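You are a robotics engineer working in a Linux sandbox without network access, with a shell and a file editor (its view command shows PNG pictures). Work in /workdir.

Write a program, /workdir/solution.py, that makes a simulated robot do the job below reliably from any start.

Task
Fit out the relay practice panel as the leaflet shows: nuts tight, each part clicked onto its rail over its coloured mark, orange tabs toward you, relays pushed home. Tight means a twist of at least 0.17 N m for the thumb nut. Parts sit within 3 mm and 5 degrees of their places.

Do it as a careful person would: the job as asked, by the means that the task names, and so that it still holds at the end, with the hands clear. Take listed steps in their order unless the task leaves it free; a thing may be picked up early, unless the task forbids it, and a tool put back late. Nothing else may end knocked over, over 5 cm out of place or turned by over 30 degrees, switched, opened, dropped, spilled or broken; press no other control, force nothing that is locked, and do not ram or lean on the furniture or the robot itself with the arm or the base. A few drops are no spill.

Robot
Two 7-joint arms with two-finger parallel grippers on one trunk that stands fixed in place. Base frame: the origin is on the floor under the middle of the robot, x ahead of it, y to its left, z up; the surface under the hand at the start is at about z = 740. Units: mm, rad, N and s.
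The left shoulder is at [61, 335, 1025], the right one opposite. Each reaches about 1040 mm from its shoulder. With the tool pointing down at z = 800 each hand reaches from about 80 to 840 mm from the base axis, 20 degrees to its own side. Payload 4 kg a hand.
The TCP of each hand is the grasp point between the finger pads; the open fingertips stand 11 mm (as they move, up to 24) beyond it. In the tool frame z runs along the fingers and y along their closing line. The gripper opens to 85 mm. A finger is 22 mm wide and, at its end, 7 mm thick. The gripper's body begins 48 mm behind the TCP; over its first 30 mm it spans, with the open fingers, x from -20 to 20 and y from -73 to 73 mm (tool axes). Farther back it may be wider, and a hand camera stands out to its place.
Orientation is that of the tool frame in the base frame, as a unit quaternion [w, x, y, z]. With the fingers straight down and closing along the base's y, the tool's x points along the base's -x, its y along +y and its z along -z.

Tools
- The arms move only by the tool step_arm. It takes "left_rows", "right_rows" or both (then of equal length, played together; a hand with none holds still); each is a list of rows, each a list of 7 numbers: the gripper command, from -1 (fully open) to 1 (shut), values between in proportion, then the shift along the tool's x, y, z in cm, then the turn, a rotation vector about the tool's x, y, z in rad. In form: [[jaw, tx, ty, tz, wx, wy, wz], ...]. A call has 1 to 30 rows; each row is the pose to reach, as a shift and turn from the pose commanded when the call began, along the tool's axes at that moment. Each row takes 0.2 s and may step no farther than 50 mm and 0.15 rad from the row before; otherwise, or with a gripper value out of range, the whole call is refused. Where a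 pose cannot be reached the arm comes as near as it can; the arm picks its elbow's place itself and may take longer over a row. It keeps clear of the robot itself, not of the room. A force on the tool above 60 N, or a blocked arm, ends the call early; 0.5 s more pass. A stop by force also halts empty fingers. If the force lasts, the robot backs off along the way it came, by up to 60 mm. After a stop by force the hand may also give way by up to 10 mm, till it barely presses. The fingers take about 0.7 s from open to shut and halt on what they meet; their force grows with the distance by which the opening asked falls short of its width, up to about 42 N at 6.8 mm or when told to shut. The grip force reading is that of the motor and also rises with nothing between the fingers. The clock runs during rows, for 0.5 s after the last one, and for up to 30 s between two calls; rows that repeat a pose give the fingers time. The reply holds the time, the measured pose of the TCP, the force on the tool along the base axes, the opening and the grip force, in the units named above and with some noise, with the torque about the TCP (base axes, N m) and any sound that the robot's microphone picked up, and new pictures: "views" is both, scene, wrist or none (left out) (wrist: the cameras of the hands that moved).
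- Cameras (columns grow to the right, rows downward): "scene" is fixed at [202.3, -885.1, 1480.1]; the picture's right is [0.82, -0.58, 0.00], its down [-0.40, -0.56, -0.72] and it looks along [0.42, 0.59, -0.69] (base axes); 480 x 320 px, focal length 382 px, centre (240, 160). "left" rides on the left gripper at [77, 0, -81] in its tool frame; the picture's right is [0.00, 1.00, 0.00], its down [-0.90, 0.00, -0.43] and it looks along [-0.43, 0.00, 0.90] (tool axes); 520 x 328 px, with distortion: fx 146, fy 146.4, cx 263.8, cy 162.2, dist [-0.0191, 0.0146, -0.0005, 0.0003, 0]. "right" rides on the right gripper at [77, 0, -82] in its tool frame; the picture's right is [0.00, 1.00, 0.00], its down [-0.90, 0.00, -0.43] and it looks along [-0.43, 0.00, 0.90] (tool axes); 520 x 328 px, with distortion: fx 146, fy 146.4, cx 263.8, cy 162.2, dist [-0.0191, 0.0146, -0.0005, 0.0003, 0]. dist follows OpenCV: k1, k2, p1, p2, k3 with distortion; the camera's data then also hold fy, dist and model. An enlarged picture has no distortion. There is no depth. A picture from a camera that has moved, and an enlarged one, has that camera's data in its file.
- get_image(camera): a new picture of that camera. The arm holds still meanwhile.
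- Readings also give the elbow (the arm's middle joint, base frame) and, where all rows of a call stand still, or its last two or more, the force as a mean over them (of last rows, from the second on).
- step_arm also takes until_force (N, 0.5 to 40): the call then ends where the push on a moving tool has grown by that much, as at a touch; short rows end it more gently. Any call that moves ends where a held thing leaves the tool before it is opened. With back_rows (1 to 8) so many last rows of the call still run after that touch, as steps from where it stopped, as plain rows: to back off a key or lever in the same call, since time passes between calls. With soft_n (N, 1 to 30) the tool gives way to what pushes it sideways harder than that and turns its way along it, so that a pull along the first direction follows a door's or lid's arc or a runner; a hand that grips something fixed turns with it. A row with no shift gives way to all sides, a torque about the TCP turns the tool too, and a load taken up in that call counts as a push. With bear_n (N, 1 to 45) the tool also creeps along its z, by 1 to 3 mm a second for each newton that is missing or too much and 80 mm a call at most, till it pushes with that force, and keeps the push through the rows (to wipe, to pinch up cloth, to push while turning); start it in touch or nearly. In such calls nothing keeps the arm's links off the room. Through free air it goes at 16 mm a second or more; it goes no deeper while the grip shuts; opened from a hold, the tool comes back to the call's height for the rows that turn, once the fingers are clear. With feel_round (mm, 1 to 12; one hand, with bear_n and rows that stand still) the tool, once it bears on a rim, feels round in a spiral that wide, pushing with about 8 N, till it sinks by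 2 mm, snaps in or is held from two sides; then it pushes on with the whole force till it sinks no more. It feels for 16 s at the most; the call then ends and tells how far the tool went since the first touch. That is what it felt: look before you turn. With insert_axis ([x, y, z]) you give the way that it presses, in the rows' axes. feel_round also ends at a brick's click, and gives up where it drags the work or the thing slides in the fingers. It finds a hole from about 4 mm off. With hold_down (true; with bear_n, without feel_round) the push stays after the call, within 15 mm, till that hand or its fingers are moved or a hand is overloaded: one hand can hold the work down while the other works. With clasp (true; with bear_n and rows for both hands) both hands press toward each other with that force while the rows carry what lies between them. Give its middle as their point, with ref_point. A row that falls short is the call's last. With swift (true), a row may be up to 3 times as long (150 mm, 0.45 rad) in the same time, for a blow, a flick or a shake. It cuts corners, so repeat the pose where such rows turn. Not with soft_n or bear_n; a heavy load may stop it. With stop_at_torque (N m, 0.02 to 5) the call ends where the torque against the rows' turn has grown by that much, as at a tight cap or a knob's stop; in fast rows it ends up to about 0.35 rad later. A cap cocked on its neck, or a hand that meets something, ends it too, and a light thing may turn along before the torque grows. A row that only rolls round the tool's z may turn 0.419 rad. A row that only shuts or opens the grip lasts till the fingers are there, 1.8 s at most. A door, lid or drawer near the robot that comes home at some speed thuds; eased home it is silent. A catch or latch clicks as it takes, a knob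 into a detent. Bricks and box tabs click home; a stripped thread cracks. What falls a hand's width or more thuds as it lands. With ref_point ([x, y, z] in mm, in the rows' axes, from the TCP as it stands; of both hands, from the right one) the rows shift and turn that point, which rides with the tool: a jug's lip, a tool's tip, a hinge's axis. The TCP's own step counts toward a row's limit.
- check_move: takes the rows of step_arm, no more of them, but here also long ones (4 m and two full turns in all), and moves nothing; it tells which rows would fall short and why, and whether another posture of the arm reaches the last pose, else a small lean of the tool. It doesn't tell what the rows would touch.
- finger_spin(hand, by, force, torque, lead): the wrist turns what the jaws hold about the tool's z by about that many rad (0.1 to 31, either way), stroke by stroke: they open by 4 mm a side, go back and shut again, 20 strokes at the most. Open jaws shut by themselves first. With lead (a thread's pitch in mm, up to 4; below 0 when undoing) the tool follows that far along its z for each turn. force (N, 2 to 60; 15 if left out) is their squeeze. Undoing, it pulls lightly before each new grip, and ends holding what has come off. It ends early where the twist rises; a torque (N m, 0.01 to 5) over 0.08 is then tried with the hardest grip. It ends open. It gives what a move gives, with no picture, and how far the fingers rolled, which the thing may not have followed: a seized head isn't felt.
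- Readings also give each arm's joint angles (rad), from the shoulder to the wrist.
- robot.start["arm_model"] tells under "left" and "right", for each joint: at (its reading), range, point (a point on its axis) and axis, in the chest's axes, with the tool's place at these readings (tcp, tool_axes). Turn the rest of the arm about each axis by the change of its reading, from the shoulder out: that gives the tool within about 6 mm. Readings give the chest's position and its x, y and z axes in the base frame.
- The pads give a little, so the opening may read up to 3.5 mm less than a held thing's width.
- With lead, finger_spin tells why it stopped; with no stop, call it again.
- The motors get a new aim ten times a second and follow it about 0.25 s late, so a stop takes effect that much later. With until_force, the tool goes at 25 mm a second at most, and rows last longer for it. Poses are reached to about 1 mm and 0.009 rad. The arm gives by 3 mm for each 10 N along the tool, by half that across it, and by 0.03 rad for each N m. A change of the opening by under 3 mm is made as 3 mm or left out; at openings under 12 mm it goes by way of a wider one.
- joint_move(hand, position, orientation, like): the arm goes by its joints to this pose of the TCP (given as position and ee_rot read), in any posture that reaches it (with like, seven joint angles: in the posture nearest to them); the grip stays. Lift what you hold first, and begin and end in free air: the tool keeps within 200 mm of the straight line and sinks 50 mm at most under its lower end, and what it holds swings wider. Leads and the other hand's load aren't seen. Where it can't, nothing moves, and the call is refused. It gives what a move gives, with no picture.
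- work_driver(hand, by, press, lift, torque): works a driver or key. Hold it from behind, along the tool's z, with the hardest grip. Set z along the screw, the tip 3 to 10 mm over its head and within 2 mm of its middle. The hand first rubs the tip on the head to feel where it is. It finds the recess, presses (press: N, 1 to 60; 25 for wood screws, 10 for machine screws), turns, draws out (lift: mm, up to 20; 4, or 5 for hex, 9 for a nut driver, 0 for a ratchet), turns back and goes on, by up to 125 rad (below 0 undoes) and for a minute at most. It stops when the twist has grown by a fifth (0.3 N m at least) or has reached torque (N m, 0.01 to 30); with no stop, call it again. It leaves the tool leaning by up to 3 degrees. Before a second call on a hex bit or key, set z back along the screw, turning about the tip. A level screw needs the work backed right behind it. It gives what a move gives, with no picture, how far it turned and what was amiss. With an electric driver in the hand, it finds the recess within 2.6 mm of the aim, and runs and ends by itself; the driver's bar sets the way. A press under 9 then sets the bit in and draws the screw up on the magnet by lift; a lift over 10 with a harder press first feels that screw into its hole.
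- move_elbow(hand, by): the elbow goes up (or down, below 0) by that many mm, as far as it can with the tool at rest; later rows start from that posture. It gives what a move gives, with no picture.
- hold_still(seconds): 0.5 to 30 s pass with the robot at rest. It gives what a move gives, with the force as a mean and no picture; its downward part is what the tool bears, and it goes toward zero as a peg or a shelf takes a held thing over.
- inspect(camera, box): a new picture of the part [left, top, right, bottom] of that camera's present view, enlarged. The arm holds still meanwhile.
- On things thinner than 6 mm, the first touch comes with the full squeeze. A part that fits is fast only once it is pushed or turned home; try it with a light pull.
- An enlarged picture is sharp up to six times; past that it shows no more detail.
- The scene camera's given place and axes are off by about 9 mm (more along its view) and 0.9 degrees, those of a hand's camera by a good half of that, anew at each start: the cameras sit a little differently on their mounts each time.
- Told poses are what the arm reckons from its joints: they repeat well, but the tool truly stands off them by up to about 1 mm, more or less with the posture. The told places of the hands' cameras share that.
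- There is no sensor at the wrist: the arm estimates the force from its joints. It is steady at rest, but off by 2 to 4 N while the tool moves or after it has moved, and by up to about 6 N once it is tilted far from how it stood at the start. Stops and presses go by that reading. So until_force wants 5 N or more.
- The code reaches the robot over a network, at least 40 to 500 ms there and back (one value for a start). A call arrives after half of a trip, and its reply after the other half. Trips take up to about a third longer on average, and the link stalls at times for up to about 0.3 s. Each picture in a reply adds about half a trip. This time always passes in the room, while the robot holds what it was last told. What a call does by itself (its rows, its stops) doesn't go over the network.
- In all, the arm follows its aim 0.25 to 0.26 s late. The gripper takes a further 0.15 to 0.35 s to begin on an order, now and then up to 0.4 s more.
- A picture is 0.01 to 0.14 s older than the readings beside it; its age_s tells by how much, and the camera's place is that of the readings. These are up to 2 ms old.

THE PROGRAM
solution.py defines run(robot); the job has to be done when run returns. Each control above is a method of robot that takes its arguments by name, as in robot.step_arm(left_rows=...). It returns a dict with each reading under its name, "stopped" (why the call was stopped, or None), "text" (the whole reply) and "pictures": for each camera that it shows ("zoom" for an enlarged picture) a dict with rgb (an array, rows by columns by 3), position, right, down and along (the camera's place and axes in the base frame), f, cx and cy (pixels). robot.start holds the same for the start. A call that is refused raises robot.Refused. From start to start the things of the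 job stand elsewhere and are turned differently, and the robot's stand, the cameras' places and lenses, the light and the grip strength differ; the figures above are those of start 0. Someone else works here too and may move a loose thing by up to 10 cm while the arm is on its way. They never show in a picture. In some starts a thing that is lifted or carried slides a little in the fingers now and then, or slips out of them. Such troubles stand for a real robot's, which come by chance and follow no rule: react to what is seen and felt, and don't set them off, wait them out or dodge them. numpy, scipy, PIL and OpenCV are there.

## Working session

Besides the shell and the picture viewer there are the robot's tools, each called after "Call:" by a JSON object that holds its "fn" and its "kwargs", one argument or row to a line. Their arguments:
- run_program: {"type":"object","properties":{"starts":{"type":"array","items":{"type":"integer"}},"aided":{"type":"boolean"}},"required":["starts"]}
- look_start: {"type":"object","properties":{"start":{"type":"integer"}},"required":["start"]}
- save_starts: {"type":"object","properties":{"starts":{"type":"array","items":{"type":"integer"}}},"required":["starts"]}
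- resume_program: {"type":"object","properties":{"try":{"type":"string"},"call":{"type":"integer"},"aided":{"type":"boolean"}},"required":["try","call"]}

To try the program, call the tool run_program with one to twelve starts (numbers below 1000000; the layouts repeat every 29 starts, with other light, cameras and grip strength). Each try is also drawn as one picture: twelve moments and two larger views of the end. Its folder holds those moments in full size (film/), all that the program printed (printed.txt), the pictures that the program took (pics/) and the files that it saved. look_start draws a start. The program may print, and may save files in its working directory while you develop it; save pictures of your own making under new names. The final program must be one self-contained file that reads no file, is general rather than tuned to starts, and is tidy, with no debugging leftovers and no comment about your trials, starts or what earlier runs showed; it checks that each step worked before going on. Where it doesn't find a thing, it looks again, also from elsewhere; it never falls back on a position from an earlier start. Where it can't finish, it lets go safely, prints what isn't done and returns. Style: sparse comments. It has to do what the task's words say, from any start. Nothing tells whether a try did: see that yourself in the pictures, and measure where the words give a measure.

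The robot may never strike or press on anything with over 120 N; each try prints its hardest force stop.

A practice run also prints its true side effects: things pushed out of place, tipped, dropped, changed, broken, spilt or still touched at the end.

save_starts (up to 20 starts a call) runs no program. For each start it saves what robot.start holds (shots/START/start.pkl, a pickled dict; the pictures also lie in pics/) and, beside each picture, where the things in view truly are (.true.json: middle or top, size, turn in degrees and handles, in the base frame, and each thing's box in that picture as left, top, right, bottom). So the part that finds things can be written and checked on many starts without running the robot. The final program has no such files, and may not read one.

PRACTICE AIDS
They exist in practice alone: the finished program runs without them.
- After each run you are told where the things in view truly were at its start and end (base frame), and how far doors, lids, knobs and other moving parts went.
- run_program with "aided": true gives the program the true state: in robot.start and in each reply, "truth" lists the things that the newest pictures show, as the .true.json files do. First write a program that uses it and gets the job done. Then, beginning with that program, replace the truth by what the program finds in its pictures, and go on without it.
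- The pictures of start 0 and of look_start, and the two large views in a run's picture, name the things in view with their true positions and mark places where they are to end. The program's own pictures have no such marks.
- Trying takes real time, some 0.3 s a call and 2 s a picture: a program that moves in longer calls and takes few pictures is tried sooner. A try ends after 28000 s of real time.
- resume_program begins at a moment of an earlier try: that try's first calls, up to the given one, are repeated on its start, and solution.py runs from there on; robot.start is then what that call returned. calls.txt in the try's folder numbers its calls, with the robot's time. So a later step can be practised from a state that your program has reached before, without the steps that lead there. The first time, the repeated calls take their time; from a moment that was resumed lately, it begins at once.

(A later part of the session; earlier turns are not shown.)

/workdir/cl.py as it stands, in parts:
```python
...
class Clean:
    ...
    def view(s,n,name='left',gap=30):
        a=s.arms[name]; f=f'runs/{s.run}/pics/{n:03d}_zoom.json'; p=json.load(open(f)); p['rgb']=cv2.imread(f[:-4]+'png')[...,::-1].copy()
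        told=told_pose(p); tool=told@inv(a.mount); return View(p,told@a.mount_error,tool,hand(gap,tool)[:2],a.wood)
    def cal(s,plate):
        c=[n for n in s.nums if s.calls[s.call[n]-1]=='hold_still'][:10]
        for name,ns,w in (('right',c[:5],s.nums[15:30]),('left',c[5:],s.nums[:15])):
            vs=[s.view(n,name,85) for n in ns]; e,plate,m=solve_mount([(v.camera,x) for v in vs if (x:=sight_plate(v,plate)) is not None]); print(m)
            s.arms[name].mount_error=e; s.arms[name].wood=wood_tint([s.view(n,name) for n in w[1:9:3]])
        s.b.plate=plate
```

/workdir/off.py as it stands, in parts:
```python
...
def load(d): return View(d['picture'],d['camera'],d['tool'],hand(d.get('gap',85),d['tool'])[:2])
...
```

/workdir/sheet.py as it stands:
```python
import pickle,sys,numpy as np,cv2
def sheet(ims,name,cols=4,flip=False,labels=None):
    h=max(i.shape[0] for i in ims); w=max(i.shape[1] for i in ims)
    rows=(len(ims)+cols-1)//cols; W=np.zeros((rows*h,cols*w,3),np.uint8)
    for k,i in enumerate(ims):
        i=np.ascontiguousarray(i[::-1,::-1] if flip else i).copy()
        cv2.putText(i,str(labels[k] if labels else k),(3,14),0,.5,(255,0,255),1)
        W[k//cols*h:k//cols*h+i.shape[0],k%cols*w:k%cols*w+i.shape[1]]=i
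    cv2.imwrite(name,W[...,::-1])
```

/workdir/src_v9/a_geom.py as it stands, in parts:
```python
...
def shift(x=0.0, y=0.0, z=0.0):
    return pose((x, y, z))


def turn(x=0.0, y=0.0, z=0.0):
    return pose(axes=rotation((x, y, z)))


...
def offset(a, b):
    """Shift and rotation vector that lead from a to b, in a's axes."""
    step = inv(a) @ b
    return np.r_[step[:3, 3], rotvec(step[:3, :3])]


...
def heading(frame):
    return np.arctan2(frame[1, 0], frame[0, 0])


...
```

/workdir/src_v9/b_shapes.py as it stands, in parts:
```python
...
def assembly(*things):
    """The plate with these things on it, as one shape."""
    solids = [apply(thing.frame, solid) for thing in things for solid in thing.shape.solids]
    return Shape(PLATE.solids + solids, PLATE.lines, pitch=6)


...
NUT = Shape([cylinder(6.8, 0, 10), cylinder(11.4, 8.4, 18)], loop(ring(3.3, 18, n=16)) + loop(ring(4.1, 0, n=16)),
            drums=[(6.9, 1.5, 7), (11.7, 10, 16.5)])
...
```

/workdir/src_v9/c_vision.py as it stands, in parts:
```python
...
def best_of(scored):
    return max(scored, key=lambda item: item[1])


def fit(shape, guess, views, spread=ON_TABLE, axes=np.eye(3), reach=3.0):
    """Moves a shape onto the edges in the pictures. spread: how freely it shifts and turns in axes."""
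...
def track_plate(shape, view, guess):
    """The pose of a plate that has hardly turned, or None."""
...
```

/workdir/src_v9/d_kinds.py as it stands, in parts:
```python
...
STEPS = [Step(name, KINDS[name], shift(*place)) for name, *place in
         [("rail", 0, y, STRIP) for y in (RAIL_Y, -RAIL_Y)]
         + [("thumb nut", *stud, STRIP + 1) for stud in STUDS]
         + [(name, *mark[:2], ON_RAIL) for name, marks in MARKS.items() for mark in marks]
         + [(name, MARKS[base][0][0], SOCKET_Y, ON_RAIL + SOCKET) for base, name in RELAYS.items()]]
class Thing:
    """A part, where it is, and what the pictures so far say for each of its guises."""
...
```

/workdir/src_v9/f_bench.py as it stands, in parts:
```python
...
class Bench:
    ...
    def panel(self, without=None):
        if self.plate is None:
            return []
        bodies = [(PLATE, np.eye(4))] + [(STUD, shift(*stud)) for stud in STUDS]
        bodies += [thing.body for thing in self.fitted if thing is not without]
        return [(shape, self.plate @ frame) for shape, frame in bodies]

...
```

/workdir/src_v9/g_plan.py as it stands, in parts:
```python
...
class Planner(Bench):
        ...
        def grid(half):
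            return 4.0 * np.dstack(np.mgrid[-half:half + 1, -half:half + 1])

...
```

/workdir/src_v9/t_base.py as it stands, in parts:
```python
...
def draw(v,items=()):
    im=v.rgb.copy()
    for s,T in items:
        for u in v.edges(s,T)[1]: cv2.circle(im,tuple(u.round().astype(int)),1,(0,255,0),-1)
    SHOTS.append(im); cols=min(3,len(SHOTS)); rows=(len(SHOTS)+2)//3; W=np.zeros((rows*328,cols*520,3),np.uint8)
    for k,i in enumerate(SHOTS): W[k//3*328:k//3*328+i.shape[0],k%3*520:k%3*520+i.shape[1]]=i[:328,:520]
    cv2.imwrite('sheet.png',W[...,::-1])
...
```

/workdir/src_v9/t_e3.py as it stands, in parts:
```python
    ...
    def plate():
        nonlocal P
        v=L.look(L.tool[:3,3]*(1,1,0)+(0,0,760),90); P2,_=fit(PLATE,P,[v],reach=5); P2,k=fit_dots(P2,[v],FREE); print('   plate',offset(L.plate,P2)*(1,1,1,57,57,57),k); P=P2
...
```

View /workdir/v/seq.png

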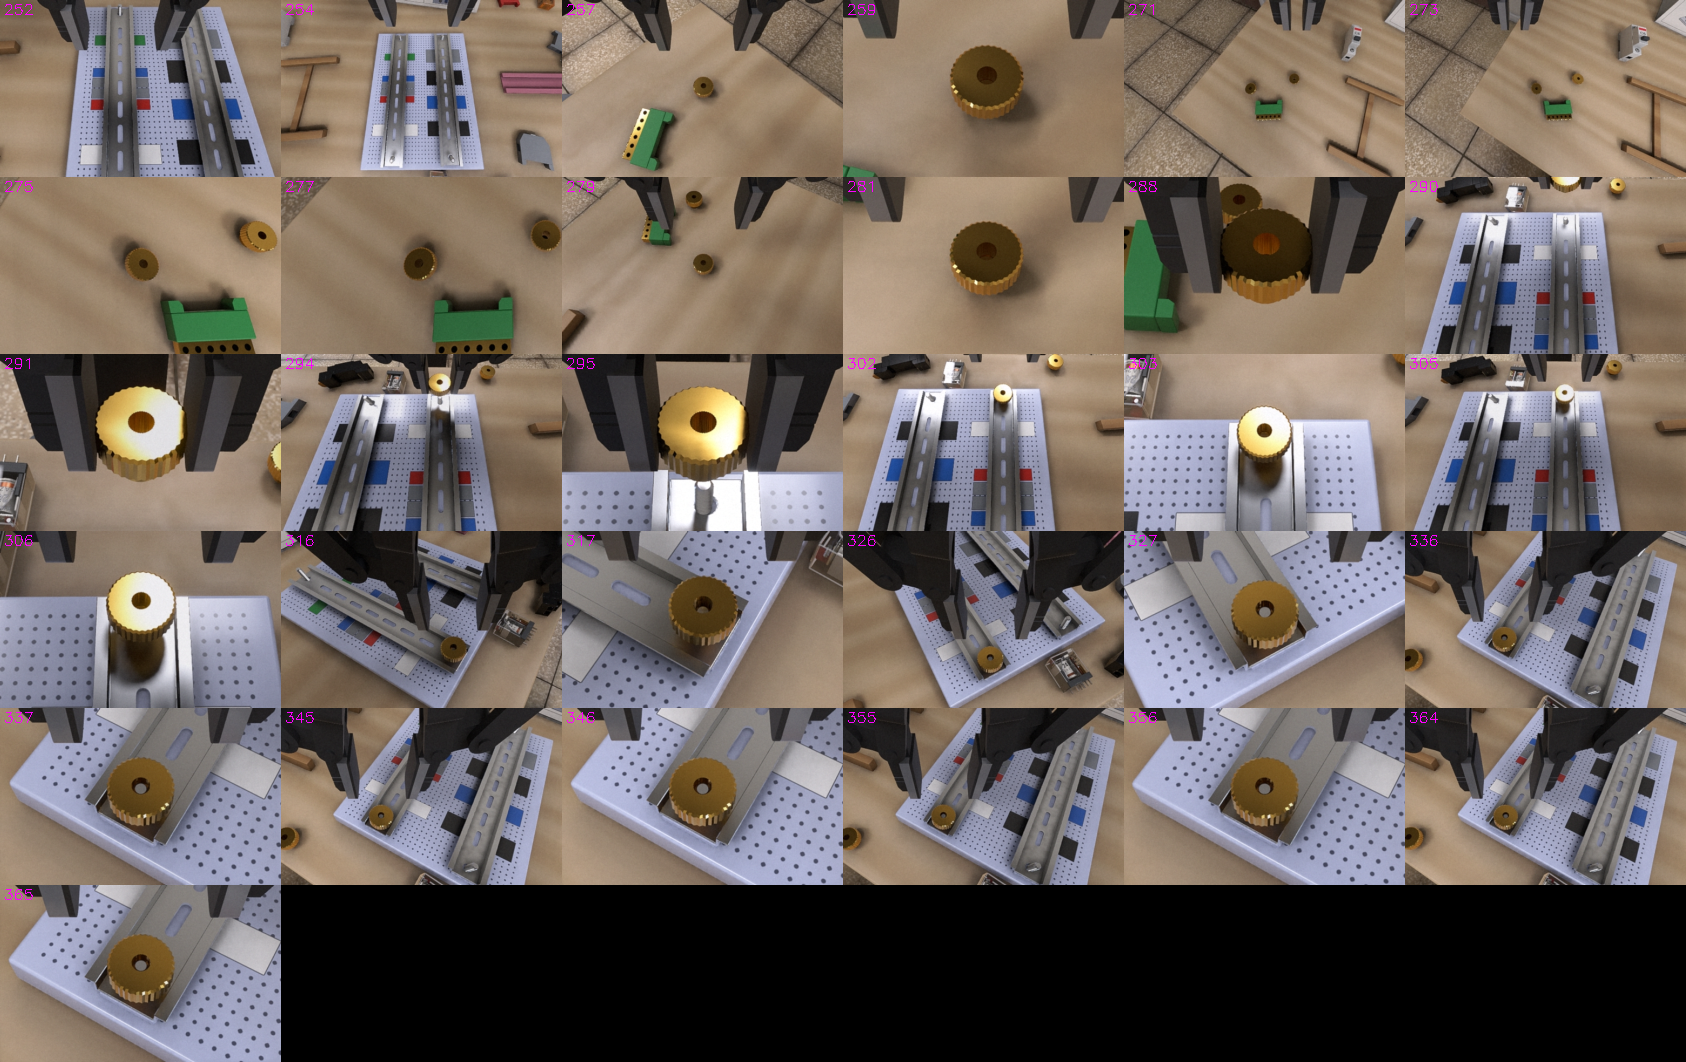

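```bash
cd /workdir && cat cl.py; echo ----; cat meas.py; echo ----; sed -n 200,353p src/c_vision.py; grep -n "NUT" src/b_shapes.py
```

```text
from off import *
import os
class Clean:
    def __init__(s,run):
        s.run=run; k=int(run.split('start')[1]); st=pickle.load(open(f'shots/{k}/start.pkl','rb'))
        class R: start=st
        s.b=Fitter(R); s.arms={a.name:a for a in s.b.arms}
        s.calls=[l.split()[-1] for l in open(f'runs/{run}/calls.txt') if l[0].isdigit()]
        s.nums=sorted(int(os.path.basename(f).split('_')[0]) for f in glob.glob(f'runs/{run}/pics/*_zoom.png'))
        ins=[i for i,c in enumerate(s.calls) if c=='inspect']; s.call=dict(zip(s.nums,ins))
    def view(s,n,name='left',gap=30):
        a=s.arms[name]; f=f'runs/{s.run}/pics/{n:03d}_zoom.json'; p=json.load(open(f)); p['rgb']=cv2.imread(f[:-4]+'png')[...,::-1].copy()
        told=told_pose(p); tool=told@inv(a.mount); return View(p,told@a.mount_error,tool,hand(gap,tool)[:2],a.wood)
    def cal(s,plate):
        c=[n for n in s.nums if s.calls[s.call[n]-1]=='hold_still'][:10]
        for name,ns,w in (('right',c[:5],s.nums[15:30]),('left',c[5:],s.nums[:15])):
            vs=[s.view(n,name,85) for n in ns]; e,plate,m=solve_mount([(v.camera,x) for v in vs if (x:=sight_plate(v,plate)) is not None]); print(m)
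            s.arms[name].mount_error=e; s.arms[name].wood=wood_tint([s.view(n,name) for n in w[1:9:3]])
        s.b.plate=plate
----
import sys,re,numpy as np
want={'wide black relay base':[(21.2,-49.5)],'narrow black relay base':[(-68.9,-49.5)],'grey relay base':[(68.8,-49.5)],'blue relay base':[(-25.5,-49.5)],
'circuit breaker':[(-70.9,47.5)],'earth bar':[(66.7,47.5)],'grey terminal block':[(-6.6,47.5),(6.6,47.5)],'blue terminal block':[(19.8,47.5)],'red terminal block':[(-19.8,47.5)]}
names=list(want)
for l in open(sys.argv[1]):
    k,*v=l.split(); v=np.array(v,float).reshape(-1,2)
    nuts=v[:4]; c=nuts.mean(0)
    left=nuts[nuts[:,1]>c[1]].mean(0); right=nuts[nuts[:,1]<c[1]].mean(0)
    x=(right-left)/np.linalg.norm(right-left); y=np.array([-x[1],x[0]])
    out=[]
    for n,p in zip(names,v[4:]):
        q=np.array([(p-c)@x,(p-c)@y]); d=min((q-w for w in want[n]),key=np.linalg.norm); out.append('%+.1f,%+.1f'%tuple(d))
    print(k,' '.join(out))
----
    def refit(frame):
        for reach in (1.8, 0.8):
            frame, score = fit(shape, frame, [view], (20, 20, 20, 1e-4, 0.2, roll), axes, reach)
        return frame, score

    if shape is RAIL:
        guess = guess @ shift(x=max((0, -25, 25), key=lambda x: refit(guess @ shift(x=x))[1] - 0.04 * bool(x)))
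    best, score = refit(guess)
    if score < 0.72:
        trials = [pose(middle + aside * np.cross(ray, axes[:, 1]) + depth * ray, rotation(pitch * axes[:, 1]))
                  @ pose(-middle) @ guess
                  for aside in range(-10, 11, 2) for depth in (-7, 0, 7) for pitch in (-0.16, -0.08, 0, 0.08, 0.16)]
        trials.sort(key=lambda frame: -edge_score(shape, frame, [view], 1.0))
        slid, slid_score = best_of(map(refit, trials[:5]))
        if slid_score > score + 0.04:
            best, score = slid, slid_score
    kept, kept_score = fit(shape, guess, [view], (20, 20, 0.003, 1e-4, 1e-4, roll), axes, 1.5)
    deeper = (apply(best, shape.middle) - apply(kept, shape.middle)) @ ray
    unsure = shape is CLEAR_RELAY and abs(deeper) < 4 and score < kept_score + 0.2
    return (kept, kept_score) if unsure or score < kept_score + 0.04 else (best, score)


def edge_field(view, middle, half, cell):
    """Edges seen from above on a grid round middle, as vectors at twice the angle of their normal."""
    steps = (np.arange(4 * half + 2) - 2 * half - 0.5) * cell / 2
    pixels = view.project(middle + np.dstack(np.broadcast_arrays(steps[None], steps[:, None], 0)))
    gx, gy = gradients(sample(view.rgb, pixels))
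    field = np.dstack([(gx * gx - gy * gy).sum(2), 2 * (gx * gy).sum(2)])
    field /= np.linalg.norm(field, axis=2, keepdims=True) + 50
    field *= cv2.erode(view.covers(pixels).astype(np.uint8), np.ones((5, 5)))[..., None]
    return cv2.resize(cv2.GaussianBlur(field, (0, 0), 1.6), (2 * half + 1,) * 2, interpolation=cv2.INTER_AREA)


def match(shape, frames, view, radius, keep=3, finest=1.0):
    """Slides each trial pose level by up to radius; returns those that lie best on the edges."""
    middle = apply(frames[0], shape.middle)
    middle[2] = (middle[2] + 2 * apply(frames[0], shape.corners)[:, 2].max()) / 3
    cell = np.clip(shape.radius / 28, finest, 2.7)
    slide, half = int(radius / cell) + 1, int(1.4 * shape.radius / cell) + 3
    field = np.moveaxis(edge_field(view, middle, half + slide, cell), 2, 0).copy()
    windows = np.lib.stride_tricks.sliding_window_view(field, (2 * slide + 1,) * 2, axis=(1, 2))
    step = 1 + len(shape.points) // 300
    points, tangents = (np.vstack(both)[::step] for both in zip((shape.points, shape.tangents), shape.grain))
    found = []
    for frame in frames:
        seen = ~shape.hides(apply(inv(frame), view.camera[:3, 3]), points)
        flat = view.flatten(apply(frame, points[seen]), middle[2])
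        run = unit(view.flatten(apply(frame, (points + tangents)[seen]), middle[2]) - flat)
        u, v = np.clip(((flat - middle[:2]) / cell + half).round().astype(int), 0, 2 * half).T
        once = np.unique(u * 1000 + v, return_index=True)[1]
        template = np.array([run[:, 1] ** 2 - run[:, 0] ** 2, -2 * run[:, 0] * run[:, 1]], np.float32)
        _, score, _, place = cv2.minMaxLoc(np.tensordot(template[:, once], windows[:, v[once], u[once]]))
        found.append((score / (len(once) + 1), shift(*(np.array(place) - slide) * cell) @ frame))
    best = []
    for _, frame in sorted(found, key=lambda item: -item[0]):
        if len(best) < keep and all(apart(frame, other)[1] > 0.3 or apart(frame, other)[0] > 12 for other in best):
            best.append(frame)
    return best


def all_headings(shape, rest, place, level, count=0):
    """A shape that rests as given on a level, with its middle over place, turned every way."""
    middle = apply(rest, shape.middle)
    lying = shift(-middle[0], -middle[1], -apply(rest, shape.corners)[:, 2].min()) @ rest
    count = count or 4 * int(min(20, shape.radius / 3))
    return [shift(place[0], place[1], level) @ turn(z=2 * PI * k / count) @ lying for k in range(count)]


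def fit_dots(shape, guess, views, spread):
    """Refines the plate's pose on its perforation; also returns how many holes agree."""
    seen = []
    for view in views:
        scale = view.scale(view.ground(view.size / 2, guess[2, 3]))
        size = 2 * int(1.5 * scale) + 3
        dark = cv2.morphologyEx(view.rgb.astype(np.float32).mean(2), cv2.MORPH_BLACKHAT, np.ones((size, size)))
        dark = cv2.GaussianBlur(dark, (0, 0), max(1.0, 0.55 * scale))
        v, u = np.array(np.nonzero(((dark == cv2.dilate(dark, np.ones((5, 5)))) & (dark > 12))[1:-1, 1:-1])) + 1
        peaks = np.c_[u, v].astype(float)
        for axis, (a, b) in enumerate(((dark[v, u - 1], dark[v, u + 1]), (dark[v - 1, u], dark[v + 1, u]))):
            peaks[:, axis] += 0.5 * (a - b) / np.minimum(a + b - 2 * dark[v, u], -1e-6)
        dots = DOTS[~shape.hides(apply(inv(guess), view.camera[:3, 3]), DOTS + (0, 0, 0.1))]
        dots = dots[view.shows(apply(guess, dots))]
        if len(peaks) and len(dots):
            seen.append((view, scale, dots, cKDTree(peaks)))
    six, count = np.zeros(6), 0
    for limit in (1.6, 0.7, 0.3):
        pairs = []
        for view, scale, dots, tree in seen:
            gap, index = tree.query(view.project(apply(guess @ nudge(six), dots)))
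            pairs.append((view, dots[gap < limit * scale], tree.data[index[gap < limit * scale]]))
        count = sum(len(dots) for _, dots, _ in pairs)
        if count < 12:
            return guess, 0

        def misses(x):
            off = [(view.project(apply(guess @ nudge(x), dots)) - peaks).ravel() for view, dots, peaks in pairs]
            off = np.concatenate(off)
            return np.r_[off / (1 + (off / 0.5) ** 2) ** 0.25, 0.3 * x / spread]

        six = least_squares(misses, six, x_scale=[1, 1, 1, 0.01, 0.01, 0.01]).x
    return guess @ nudge(six), count


def search_plate(shape, view, places, radius):
    trials = [frame @ way for place in places for way in (np.eye(4), turn(z=PI))
              for frame in match(shape, all_headings(PLATE, np.eye(4), place, TABLE), view, radius, keep=2)]
    trials.sort(key=lambda frame: -edge_score(shape, frame, [view], 3))
    return best_of(fit(shape, frame, [view], (20, 20, 5, 0.01, 0.01, 0.2), reach=5) for frame in trials[:4])


def sight_plate(view, guess):
    """The bare plate's pose as one uncalibrated picture shows it, or None."""
    trials = [guess @ turn(z=a) @ shift(z=z) for a in (-0.03, 0, 0.03) for z in (-8, 0, 8)]
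    frame, _ = fit(PLATE, match(PLATE, trials, view, 25)[0], [view], FREE, reach=4)
    frame, holes = fit_dots(PLATE, frame, [view], FREE)
    return frame if holes > 150 and edge_score(PLATE, frame, [view], 0.8) > 0.4 else None


def track_plate(shape, view, guess):
    """The pose of a plate that has hardly turned, or None."""
    def edges_where(keep):
        some = copy.copy(PLATE)
        some.points, some.tangents = shape.points[keep], shape.tangents[keep]
        return some

    seen = view.shows_on(shape, guess, shape.points)
    edges = edges_where(seen)
    by_edges = best_of(fit(edges, trial, [view], reach=5) for trial in [guess] + match(edges, [guess], view, 110))[0]
    trials = [guess, by_edges] if apart(guess, by_edges)[0] < 7 else [by_edges]
    frame, holes = best_of(fit_dots(shape, trial, [view], NEAR_LEVEL) for trial in trials)
    if holes > 60:
        # The holes repeat, and so do the rails' edges: the other edges and the outer holes tell which hole is which.
        telling = edges_where(seen & (abs(abs(shape.points) - RAIL_Y * Y) > (121, 18, 11)).any(1))
        fits = (fit_dots(shape, frame @ shift(x * DOT_PITCH, y * DOT_PITCH), [view], NEAR_LEVEL)
                for x in (0, -1, 1) for y in (0, -1, 1))
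        trials = [best_of((trial, edge_score(telling, trial, [view], 0.8) + n / holes) for trial, n in fits)[0]]
    else:
        trials = [fit(edges, trial, [view], NEAR_LEVEL, reach=1.5)[0] for trial in trials]
    frame, score = best_of((trial, edge_score(edges, trial, [view], 0.8)) for trial in trials)
    return frame if score > (0.28 if holes > 60 else 0.42) else None


def solve_mount(sightings):
    """The error of a camera's mount and the plate's pose, from (told camera pose, plate pose as seen)."""
    first = sightings[0][1]

    def misses(x):
        plate = first @ nudge(x[6:])
        return np.concatenate([offset(plate, camera @ nudge(x[:6]) @ inv(camera) @ seen) * (1, 1, 1, 200, 200, 200)
                               for camera, seen in sightings]
                              + [x[:6] * (0.015, 0.015, 0.015, 8, 8, 8), [1.3 * (plate[2, 3] - TABLE - PLATE_TOP)]])

    result = least_squares(misses, np.zeros(12), loss="soft_l1", f_scale=0.3)
    return nudge(result.x[:6]), first @ nudge(result.x[6:]), abs(result.fun[:-7]).max()
201:NUT = Shape([cylinder(6.8, 0, 10), cylinder(11.4, 8.4, 18)], loop(ring(3.3, 18, n=16)) + loop(ring(4.1, 0, n=16)),
```

Call:
{"fn": "save_starts", "kwargs": {
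  "starts": [98]
}}

```text
shots/98: start.pkl, pics/000_scene.true.json, pics/000_right.true.json, pics/000_left.true.json
```

```bash
cd /workdir && export OMP_NUM_THREADS=1 && cat > q1.py <<'EOF'
from cl import *
c=Clean('041_start98'); c.cal(shift(599,-8,760)@turn(z=np.radians(-10))); b=c.b
print(b.plate[:3,3],np.degrees(heading(b.plate)))
b.fitted=[Thing(s.kind,s.seat) for s in STEPS[:3]]; nut=b.fitted[-1]
b.plate=shift(567,-13,b.plate[2,3])@turn(z=np.radians(-5)); print((b.plate@nut.frame)[:3,3])
ns=[n for n in c.nums if n>=302]; ims=[]
for p,n in zip(ns[::2],ns[1::2]):
    name=json.load(open(f'runs/{c.run}/pics/{p:03d}_zoom.json')).get('camera','left')
    v=c.view(p,'left',33); pl=track_plate(assembly(*b.fitted),v,b.plate); b.plate=pl
    seat=pl@nut.frame; w=c.view(n,'left',33); w.blockers+=b.panel(nut)[5:]
    fs=[fit(NUT,seat@shift(z=z),[w],(0.01,0.01,20,1e-4,1e-4,1e-4)) for z in (0,3,6)]
    fr=fit(NUT,seat,[w],(20,20,0.01,1e-4,1e-4,1e-4))
    print(p,pl[:3,3],round(np.degrees(heading(pl)),2),[(round(offset(seat,f)[2],2),round(s,2)) for f,s in fs],'xy',offset(seat,fr[0])[:3],round(fr[1],2))
    ims.append(draw(w,[(NUT,best_of(fs)[0])]))
grid(ims[:6],'v/a.png')
EOF
python3 q1.py
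```

```text
0.3649408462145229
0.4493479401639699
[598.12  -8.33 759.95] -10.569702382275622
[463.51  43.23 763.95]
302 [571.82  -4.67 759.55] 0.71 [(np.float64(6.94), np.float64(0.72)), (np.float64(6.96), np.float64(0.72)), (np.float64(7.0), np.float64(0.71))] xy [-2.63  0.01 -0.01] 0.81
305 [571.86  -4.28 759.67] 0.71 [(np.float64(6.64), np.float64(0.72)), (np.float64(6.66), np.float64(0.72)), (np.float64(6.67), np.float64(0.71))] xy [-3.33 -0.05 -0.01] 0.72
316 [570.9   -4.59 760.17] 0.84 [(np.float64(3.47), np.float64(0.48)), (np.float64(3.48), np.float64(0.48)), (np.float64(3.48), np.float64(0.48))] xy [ 0.63 -1.6  -0.  ] 0.53
326 [570.69  -5.12 760.17] 1.04 [(np.float64(0.69), np.float64(0.62)), (np.float64(0.7), np.float64(0.62)), (np.float64(0.7), np.float64(0.63))] xy [ 0.32 -0.13  0.  ] 0.6
336 [570.91  -4.73 759.8 ] 0.44 [(np.float64(0.41), np.float64(0.57)), (np.float64(0.4), np.float64(0.57)), (np.float64(0.38), np.float64(0.57))] xy [0.18 0.07 0.  ] 0.57
345 [570.87  -4.62 759.95] 0.44 [(np.float64(0.48), np.float64(0.58)), (np.float64(0.47), np.float64(0.58)), (np.float64(0.45), np.float64(0.58))] xy [0.2 0.1 0. ] 0.59
355 [570.42  -4.57 759.9 ] 0.45 [(np.float64(0.67), np.float64(0.55)), (np.float64(0.66), np.float64(0.55)), (np.float64(0.63), np.float64(0.55))] xy [0.34 0.08 0.  ] 0.59
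364 [570.76  -5.13 759.95] 0.36 [(np.float64(0.23), np.float64(0.56)), (np.float64(0.21), np.float64(0.56)), (np.float64(0.19), np.float64(0.56))] xy [0.15 0.03 0.  ] 0.56
374 [570.62  -4.89 759.78] 0.33 [(np.float64(0.13), np.float64(0.56)), (np.float64(0.12), np.float64(0.56)), (np.float64(0.27), np.float64(0.58))] xy [ 0.15 -0.05  0.  ] 0.59
383 [570.66  -5.16 759.73] 0.27 [(np.float64(0.41), np.float64(0.53)), (np.float64(0.39), np.float64(0.53)), (np.float64(0.38), np.float64(0.53))] xy [0.14 0.05 0.  ] 0.53
393 [570.66  -5.64 759.78] -0.21 [(np.float64(0.37), np.float64(0.6)), (np.float64(0.36), np.float64(0.61)), (np.float64(0.35), np.float64(0.61))] xy [0.13 0.05 0.  ] 0.6
402 [570.63  -5.52 759.8 ] -0.21 [(np.float64(0.07), np.float64(0.58)), (np.float64(0.11), np.float64(0.58)), (np.float64(0.1), np.float64(0.58))] xy [ 0.09 -0.09  0.  ] 0.6
412 [570.56  -5.2  759.67] -0.19 [(np.float64(0.46), np.float64(0.58)), (np.float64(0.45), np.float64(0.58)), (np.float64(0.44), np.float64(0.58))] xy [ 0.27 -0.02  0.  ] 0.59
```

```bash
cd /workdir && sed -n 1,40p src/t_base.py; sed -n '264,310p' runs/041_start98/calls.txt | tr '\n' ';'; echo; grep -h "finger_spin" runs/02[478]_*/log.txt runs/03[34]_*/log.txt | cut -c12- | sed 's/[0-9.]\+/N/g' | sort | uniq -c | sort -rn | head
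```

```text
import pickle,time
np.set_printoptions(precision=2,suppress=True,linewidth=200)
def dump(v): return dict(picture=dict(rgb=v.rgb,f=v.f,cx=v.centre[0]+.5,cy=v.centre[1]+.5),camera=v.camera,tool=v.tool)
SHOTS=[]
def draw(v,items=()):
    im=v.rgb.copy()
    for s,T in items:
        for u in v.edges(s,T)[1]: cv2.circle(im,tuple(u.round().astype(int)),1,(0,255,0),-1)
    SHOTS.append(im); cols=min(3,len(SHOTS)); rows=(len(SHOTS)+2)//3; W=np.zeros((rows*328,cols*520,3),np.uint8)
    for k,i in enumerate(SHOTS): W[k//3*328:k//3*328+i.shape[0],k%3*520:k%3*520+i.shape[1]]=i[:328,:520]
    cv2.imwrite('sheet.png',W[...,::-1])
def go(a,T):
    q=a.chain.solve(T)
    if q is None: raise Trouble('no ik')
    q0=a.joints; A=a.aim
    e0=offset(a.chain.forward(q0)[0],A)*(0,0,0,1,1,1); e1=offset(a.chain.forward(q)[0],T)*(0,0,0,1,1,1)
    def at(k): return pose(A[:3,3]*(1-k)+T[:3,3]*k,(a.chain.forward(q0*(1-k)+q*k)[0]@nudge(e0*(1-k)+e1*k))[:3,:3])
    fine=[at(k) for k in np.linspace(0,1,21)]
    n=int(20*max(max(d/45,r/.135) for d,r in map(apart,fine,fine[1:])))+1
    r=a.play([eased(a,at((k+1)/n)) for k in range(n)]); print('   go',n,'%.1f'%r['clock'],a.joints-q,np.array(apart(a.tool,T)))
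home=lambda a: shift(400,a.side*400,1060)@turn(z=a.side*1.5)@DOWN
def setup(robot,s=0):
    arms=[Arm(robot,'left'),Arm(robot,'right')]
    cal=pickle.load(open(f'/workdir/runs/cal{s}.pkl','rb'))
    for a in arms: a.mount_error=cal[a.name]; a.plate=cal[a.name+'_plate']
    return arms
def patch(robot,s=0):
    st=pickle.load(open(f'/workdir/shots/{s}/start.pkl','rb'))
    now=robot.start
    robot.start=st
    arms=setup(robot,s)
    r=robot.hold_still(seconds=.5)
    for a in arms: a.read(r); a.aim=a.tool
    return arms
def grip(close,approach,tip,width):
    y=np.array(close,float); z=unit(np.array(approach,float))
    return pose(np.array(tip)-z*finger_reach(width),np.c_[np.cross(y,z),y,z])
def brief(a,r,tag=''):
    extra={k:v for k,v in r.items() if not k.startswith(('left_','right_','chest','left joints','right joints','stopped in')) and k not in('text','pictures','truth','clock') and v is not None}
    print(tag,'t=%.1f'%r['clock'],a.tool[:3,3],'F',a.force,'T',r[a.name+'_torque'],'gap',a.gap,r[a.name+'_grip_force'],extra)
264 487.1 s inspect;265 488.6 s step_arm;266 490.1 s step_arm;267 491.7 s step_arm;268 556.0 s finger_spin;269 557.9 s step_arm;270 560.2 s step_arm;271 567.5 s step_arm;272 572.3 s step_arm;273 572.8 s inspect;274 573.7 s inspect;275 575.6 s step_arm;276 577.2 s step_arm;277 578.7 s step_arm;278 644.0 s finger_spin;279 645.8 s step_arm;280 647.9 s step_arm;281 649.9 s step_arm;282 650.3 s inspect;283 651.2 s inspect;284 653.0 s step_arm;285 654.6 s step_arm;286 656.2 s step_arm;287 683.5 s finger_spin;288 685.0 s step_arm;289 687.2 s step_arm;290 689.1 s step_arm;291 689.5 s inspect;292 690.4 s inspect;293 692.2 s step_arm;294 693.7 s step_arm;295 695.3 s step_arm;296 707.2 s finger_spin;297 708.6 s step_arm;298 710.8 s step_arm;299 712.6 s step_arm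;300 713.0 s inspect;301 714.0 s inspect;302 715.7 s step_arm;303 717.3 s step_arm;304 718.9 s step_arm;305 725.7 s finger_spin;306 727.1 s step_arm;307 729.3 s step_arm;308 731.1 s step_arm;309 731.7 s inspect;310 732.5 s inspect;
    233      > finger_spin the twist at the wrist rose to the torque asked for []
```

```bash
cd /workdir && python3 - <<'EOF'
import glob
for r in sorted(glob.glob('runs/041_*')+glob.glob('runs/03[56]_*')):
    L=[l.split() for l in open(r+'/calls.txt') if l[0].isdigit()]
    out=[];last=-99
    for i,l in enumerate(L):
        if l[-1]=='finger_spin':
            if i-last>20: out.append('|')
            out.append('%.0f'%(float(l[1])-float(L[i-1][1]))); last=i
    print(r[5:],' '.join(out))
EOF
```

```text
035_start77 | 66 72 39 12 | 65 72 19 13 | 63 65 34 12 | 64 72 39 12
035_start79 | 64 65 26 12 | 60 65 40 12 | 61 65 38 12 | 72 72 40 13
035_start80 | 64 72 38 12 | 60 66 48 13 | 65 66 34 13 | 64 72 47 12
035_start81 | 60 71 51 12 | 66 73 38 12 | 64 65 27 12 | 65 65 33 12
035_start82 | 72 72 40 12 | 65 72 37 12 | 65 65 27 12 | 71 70 50 6 12
035_start83 | 64 71 39 13 12 | 63 72 39 12 | 63 72 40 7 21 14 7 12 | 66 60 32 12
035_start84 | 65 72 25 12 | 65 72 38 12 | 66 72 25 12 | 72 65 26 12
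035_start85 | 72 72 46 12 | 73 65 34 11 | 62 65 39 12 | 65 64 26 13 12
035_start86 | 64 70 40 12 | 74 65 33 12 | 63 66 36 12 | 61 71 51 12
035_start89 | 72 72 47 12 | 62 72 58 7 12 | 65 65 26 12 | 64 66 26 12
036_start124 | 63 65 37 12 | 62 72 49 12 | 60 64 40 6 12 | 60 65 46 12
036_start125 | 72 66 27 12 | 64 65 27 12 | 61 64 47 12 | 65 60 38 12
036_start136 | 64 65 27 13 | 66 71 36 6 12 | 62 60 64 12 | 62 71 57 13
036_start87 | 60 65 40 12 | 60 72 52 13 | 63 71 40 12 | 64 66 26 12
036_start88 | 62 72 48 11 | 64 65 25 13 11 | 60 64 39 12 | 61 71 51 12
036_start90 
036_start91 | 65 72 38 11 | 65 72 19 12 | 61 65 38 13 | 62 72 50 12
036_start92 | 64 66 28 12 | 64 66 27 6 12 | 60 65 40 12 | 66 60 31 6 6 13 6 12
036_start93 | 71 60 61 12 | 65 72 36 12 | 61 65 39 11 | 65 66 26 12
036_start94 | 66 72 37 6 12 | 71 71 48 11 | 66 72 19 6 12 | 61 71 59 6 13
041_start100 | 65 66 33 12 | 64 66 34 12 | 72 71 48 12 | 63 72 46 12
041_start101 | 64 65 27 12 | 63 65 34 12 | 64 71 38 12 | 61 72 50 12
041_start102 | 61 72 52 13 | 62 73 49 13 | 66 71 38 12 | 64 72 38 12
041_start103 | 65 71 46 12 | 63 66 38 12 | 65 72 37 12 | 62 72 58 12
041_start119 | 65 72 36 6 11 | 61 65 38 12 | 64 72 18 12 | 62 72 51 12
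041_start165 | 64 65 33 12 | 64 71 38 12 | 65 72 38 12 | 65 60 51 12
041_start75 | 65 72 45 12 | 65 72 26 12 | 62 72 51 12 | 63 72 46 6 12
041_start76 | 62 72 51 12 | 64 66 28 12 | 65 60 32 12 | 62 73 47 12
041_start97 | 62 73 59 13 | 65 72 19 6 12 | 62 72 51 13 | 65 72 19 12
041_start98 | 64 65 27 12 7 13 7 7 13 7 14 13
041_start99 | 65 72 37 6 14 13 12 | 66 71 20 13 | 73 66 28 7 13 12 12 | 60 71 59 7 12
```

```bash
cd /workdir && for f in runs/03[2348]_*/log.txt; do echo -n "$f "; grep -E "  spin|> finger_spin|=====" $f | awk '/=====/{printf " |"} /> finger/{s="*"} /  spin/{printf " %s%s",$4,s; s=""} END{print ""}'; done | cut -c1-260; grep -m3 "  spin" runs/034_*/log.txt | head -5
```

```text
runs/033_start32/log.txt  | | | | | | | | |
runs/033_start37/log.txt  | | | | | |
runs/033_start43/log.txt  | | |
runs/033_start49/log.txt  | | | | | |
runs/033_start60/log.txt  | | | | | | | | |
runs/033_start69/log.txt  | | | | | | |
runs/034_start32/log.txt  | | | | | |
runs/034_start37/log.txt  | | | | | |
runs/034_start43/log.txt  | | | | | |
runs/034_start49/log.txt  | | | | | |
runs/034_start60/log.txt  | | | | | |
runs/034_start69/log.txt  | | | | | |
```

```bash
cd /workdir && for f in runs/02[689]_*/log.txt; do echo -n "${f:5:12} "; grep -E "  spin|> finger_spin|===== thumb" $f | awk '/=====/{printf " |"} /> finger/{s="*"} /  spin/{printf " %s%s",$4,s; s=""} END{print ""}'; done | cut -c1-260; grep -h -m5 "  spin" runs/028_start43/log.txt; cat src/t_torque.py
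```

```text
028_start30/  | 16.23 15.71 5.86* 0.21* | 17.98 16.06 3.68* 0.19* | 13.96 17.98 6.28* 0.19* | 17.98 13.27 6.68* 0.19*
028_start31/  | 13.27 15.88 8.71* 0.04* | 17.63 15.53 4.76* 0.02* | 17.80 17.98 1.96* 0.21* | 16.06 17.98 3.42* 0.04*
028_start41/  | 17.98 15.88 4.22* 0.02* | 15.18 17.98 5.10* 0.02* | 17.98 15.88 4.43* 0.21* | 15.71 15.71 5.85* 0.04*
028_start43/  | 17.98 13.44 6.07* 2.76* 0.19* | 17.98 16.06 3.44* 0.35* | 15.01 17.98 4.71* 0.02* | 15.36 15.88 6.67* 0.02*
028_start45/  | 17.45 15.88 4.68* 0.04* | 14.66 17.98 5.55* 0.04* | 16.06 15.53 6.32* 0.19* | 16.93 15.88 4.89* 0.52*
028_start56/  | 15.88 15.88 6.68* 0.04* | 17.98 16.41 3.54* 0.19* | 14.66 17.98 5.29* 0.02* | 13.61 17.98 6.21* 0.04*
028_start57/  | 14.66 15.71 7.64* 0.04* | 17.98 16.06 4.17* 0.02* | 13.96 17.98 5.83* 0.04* | 16.93 15.88 5.58* 0.02*
028_start66/  | 17.98 14.14 5.64* 0.14* | 17.98 15.88 4.24* 0.19* | 14.49 17.98 5.38* 0.02* | 15.71 17.98 3.75* 0.19*
028_start67/  | 13.44 17.98 6.67* 0.79* 0.79* 0.00* | 16.75 17.98 3.07* 0.21* | 17.45 17.98 2.72* 0.19* | 13.61 17.98 6.46* 0.02*
028_start78/  | 17.10 17.98 3.30* 0.02* | 16.93 15.88 5.57* 0.04* | 16.93 15.88 5.57* 0.04* | 15.88 15.88 6.47* 0.04*
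 242   442   spin 17.98 6 33.10 [-1.7  0.  -1.5] [-0.21, -0.32, 0.19]
 251   512   spin 13.44 5 35.30 [-1.1  0.6 -0.5] [-0.28, -0.2, 0.11]
 261   580   spin 6.07 6 34.10 [-1.4  0.8 -0.7] [-0.13, -0.32, 0.07]
 270   609   spin 2.76 3 34.30 [-1.1  0.1 -1.2] [-0.1, -0.33, 0.08]
 289   648   spin 0.19 2 35.30 [ 0.2 -0.2  1.2] [-0.03, 0.03, -0.08]
import numpy as np
def run(robot):
    s=robot.start
    hand=min(('left','right'),key=lambda h:s[h+'_position'][2])
    p=np.array(s[hand+'_position'])
    def nut():
        r=robot.get_image(camera=hand)
        t=[x for x in r['truth'] if 'nut' in str(x)[:60]]
        def pos(x): return np.array(x['centre'])
        x=min(t,key=lambda x:np.linalg.norm(pos(x)[:2]-p[:2]))
        return x['centre'],x['yaw']
    print(hand,nut())
    for tq in (0.05,0.1,0.15,0.2,0.3,0.3,0.45,0.7):
        r=robot.finger_spin(hand=hand,by=31 if tq<.06 else 6,lead=1.0,torque=tq)
        print(tq,r['stopped'],r.get('fingers rolled'),r.get('strokes'),r[hand+'_torque'],r[hand+'_position'])
        print('   ',nut())
    print(r['text'])
```

```bash
cd /workdir && export OMP_NUM_THREADS=1 && python3 ends.py 041 && python3 mis.py 041; cat ends.py mis.py; ls v/mis*
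```

```text
(400, 640, 3)
runs/041_start119 211 242 i s s s s s i i s i s i s i | h h s s i s s i s i s s i s
runs/041_start119 371 412 s s i s i s i s s s s s i s | h h s s s j s i s i s s i s
runs/041_start165 702 756 s s s s i i s s i s s i s i | h h s s i s i s i s i s i s
runs/041_start165 1000 1055 i i s i s j s s i s i s s s | h h s s s s i s i s i s i s
runs/041_start75 553 606 s s s s i i s i s j s i s i | h h s s s i s i s i s i s s
runs/041_start76 679 729 s s s s s i i s s i s i s i | h h s s i s i s i s i s i s
runs/041_start76 715 763 i s i i s s s s s s i i s s | h h s s s j s i s i s i s i
runs/041_start76 783 829 s i i s i s i s i s s s s s | h h s s s i s i s i s i s s
runs/041_start76 958 1007 i i s i s s i s i s s s s s | h h s s s s i s i s i s i s
runs/041_start97 597 651 s s s s s i i s s i s j s i | h h s s i s i s i s i s i s
runs/041_start97 851 904 s i i s i s i s i s s s s s | h h s s s i s i s i s i s i
runs/041_start97 905 959 s i i s i s i s i s s s s s | h h s s s i s i s i s i s i
runs/041_start98 225 259 s s i s i s i s i s s s s s | h h s s s i s i s i s i s i
runs/041_start99 933 994 i s i s i s i s s s s s i s | h h s s s i s i s i s i s i
import sys,glob,cv2
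from sheet import sheet
ims=[];lab=[]
for d in sorted(glob.glob(f'runs/{sys.argv[1]}_start*')):
    f=sorted(glob.glob(d+'/film/*.png'))[-1]; i=cv2.imread(f)[...,::-1]; ims.append(i); lab.append(d.split('_')[-1])
print(i.shape); sheet(ims,'v/ends.png',cols=3,labels=lab)
import sys,glob,os,cv2,numpy as np
from sheet import sheet
pre=sys.argv[1]; ims=[];lab=[]
num=lambda f:int(os.path.basename(f).split('_')[0])
for d in sorted(glob.glob(f'runs/{pre}_start*')):
    c=[l.split() for l in open(d+'/calls.txt') if l[0].isdigit()]; n=[x[-1] for x in c]
    fs=sorted(glob.glob(d+'/pics/*_zoom.png'),key=num); ins=[i for i,x in enumerate(n) if x=='inspect']
    for i in range(80,len(n)-1):
        if not d.endswith("036_start90") and n[i]==n[i+1]=='hold_still' and n[i-1]!='hold_still':
            j=np.searchsorted(ins,i)
            print(d,i,num(fs[j-1]),' '.join(x[0] for x in n[i-14:i]),'|',' '.join(x[0] for x in n[i:i+14]))
            for k in (j-4,j-3,j-2,j-1,j,j+1,j+2):
                ims.append(cv2.resize(cv2.imread(fs[k])[...,::-1],None,fx=.45,fy=.45,interpolation=cv2.INTER_AREA)); lab.append(f"{d.split('start')[-1]} {num(fs[k])}"+('*' if k==j-1 else ''))
for p in range(0,len(ims),63): sheet(ims[p:p+63],f'v/mis{p//63}.png',cols=7,flip=True,labels=lab[p:p+63])
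v/mis0.png
v/mis1.png
```

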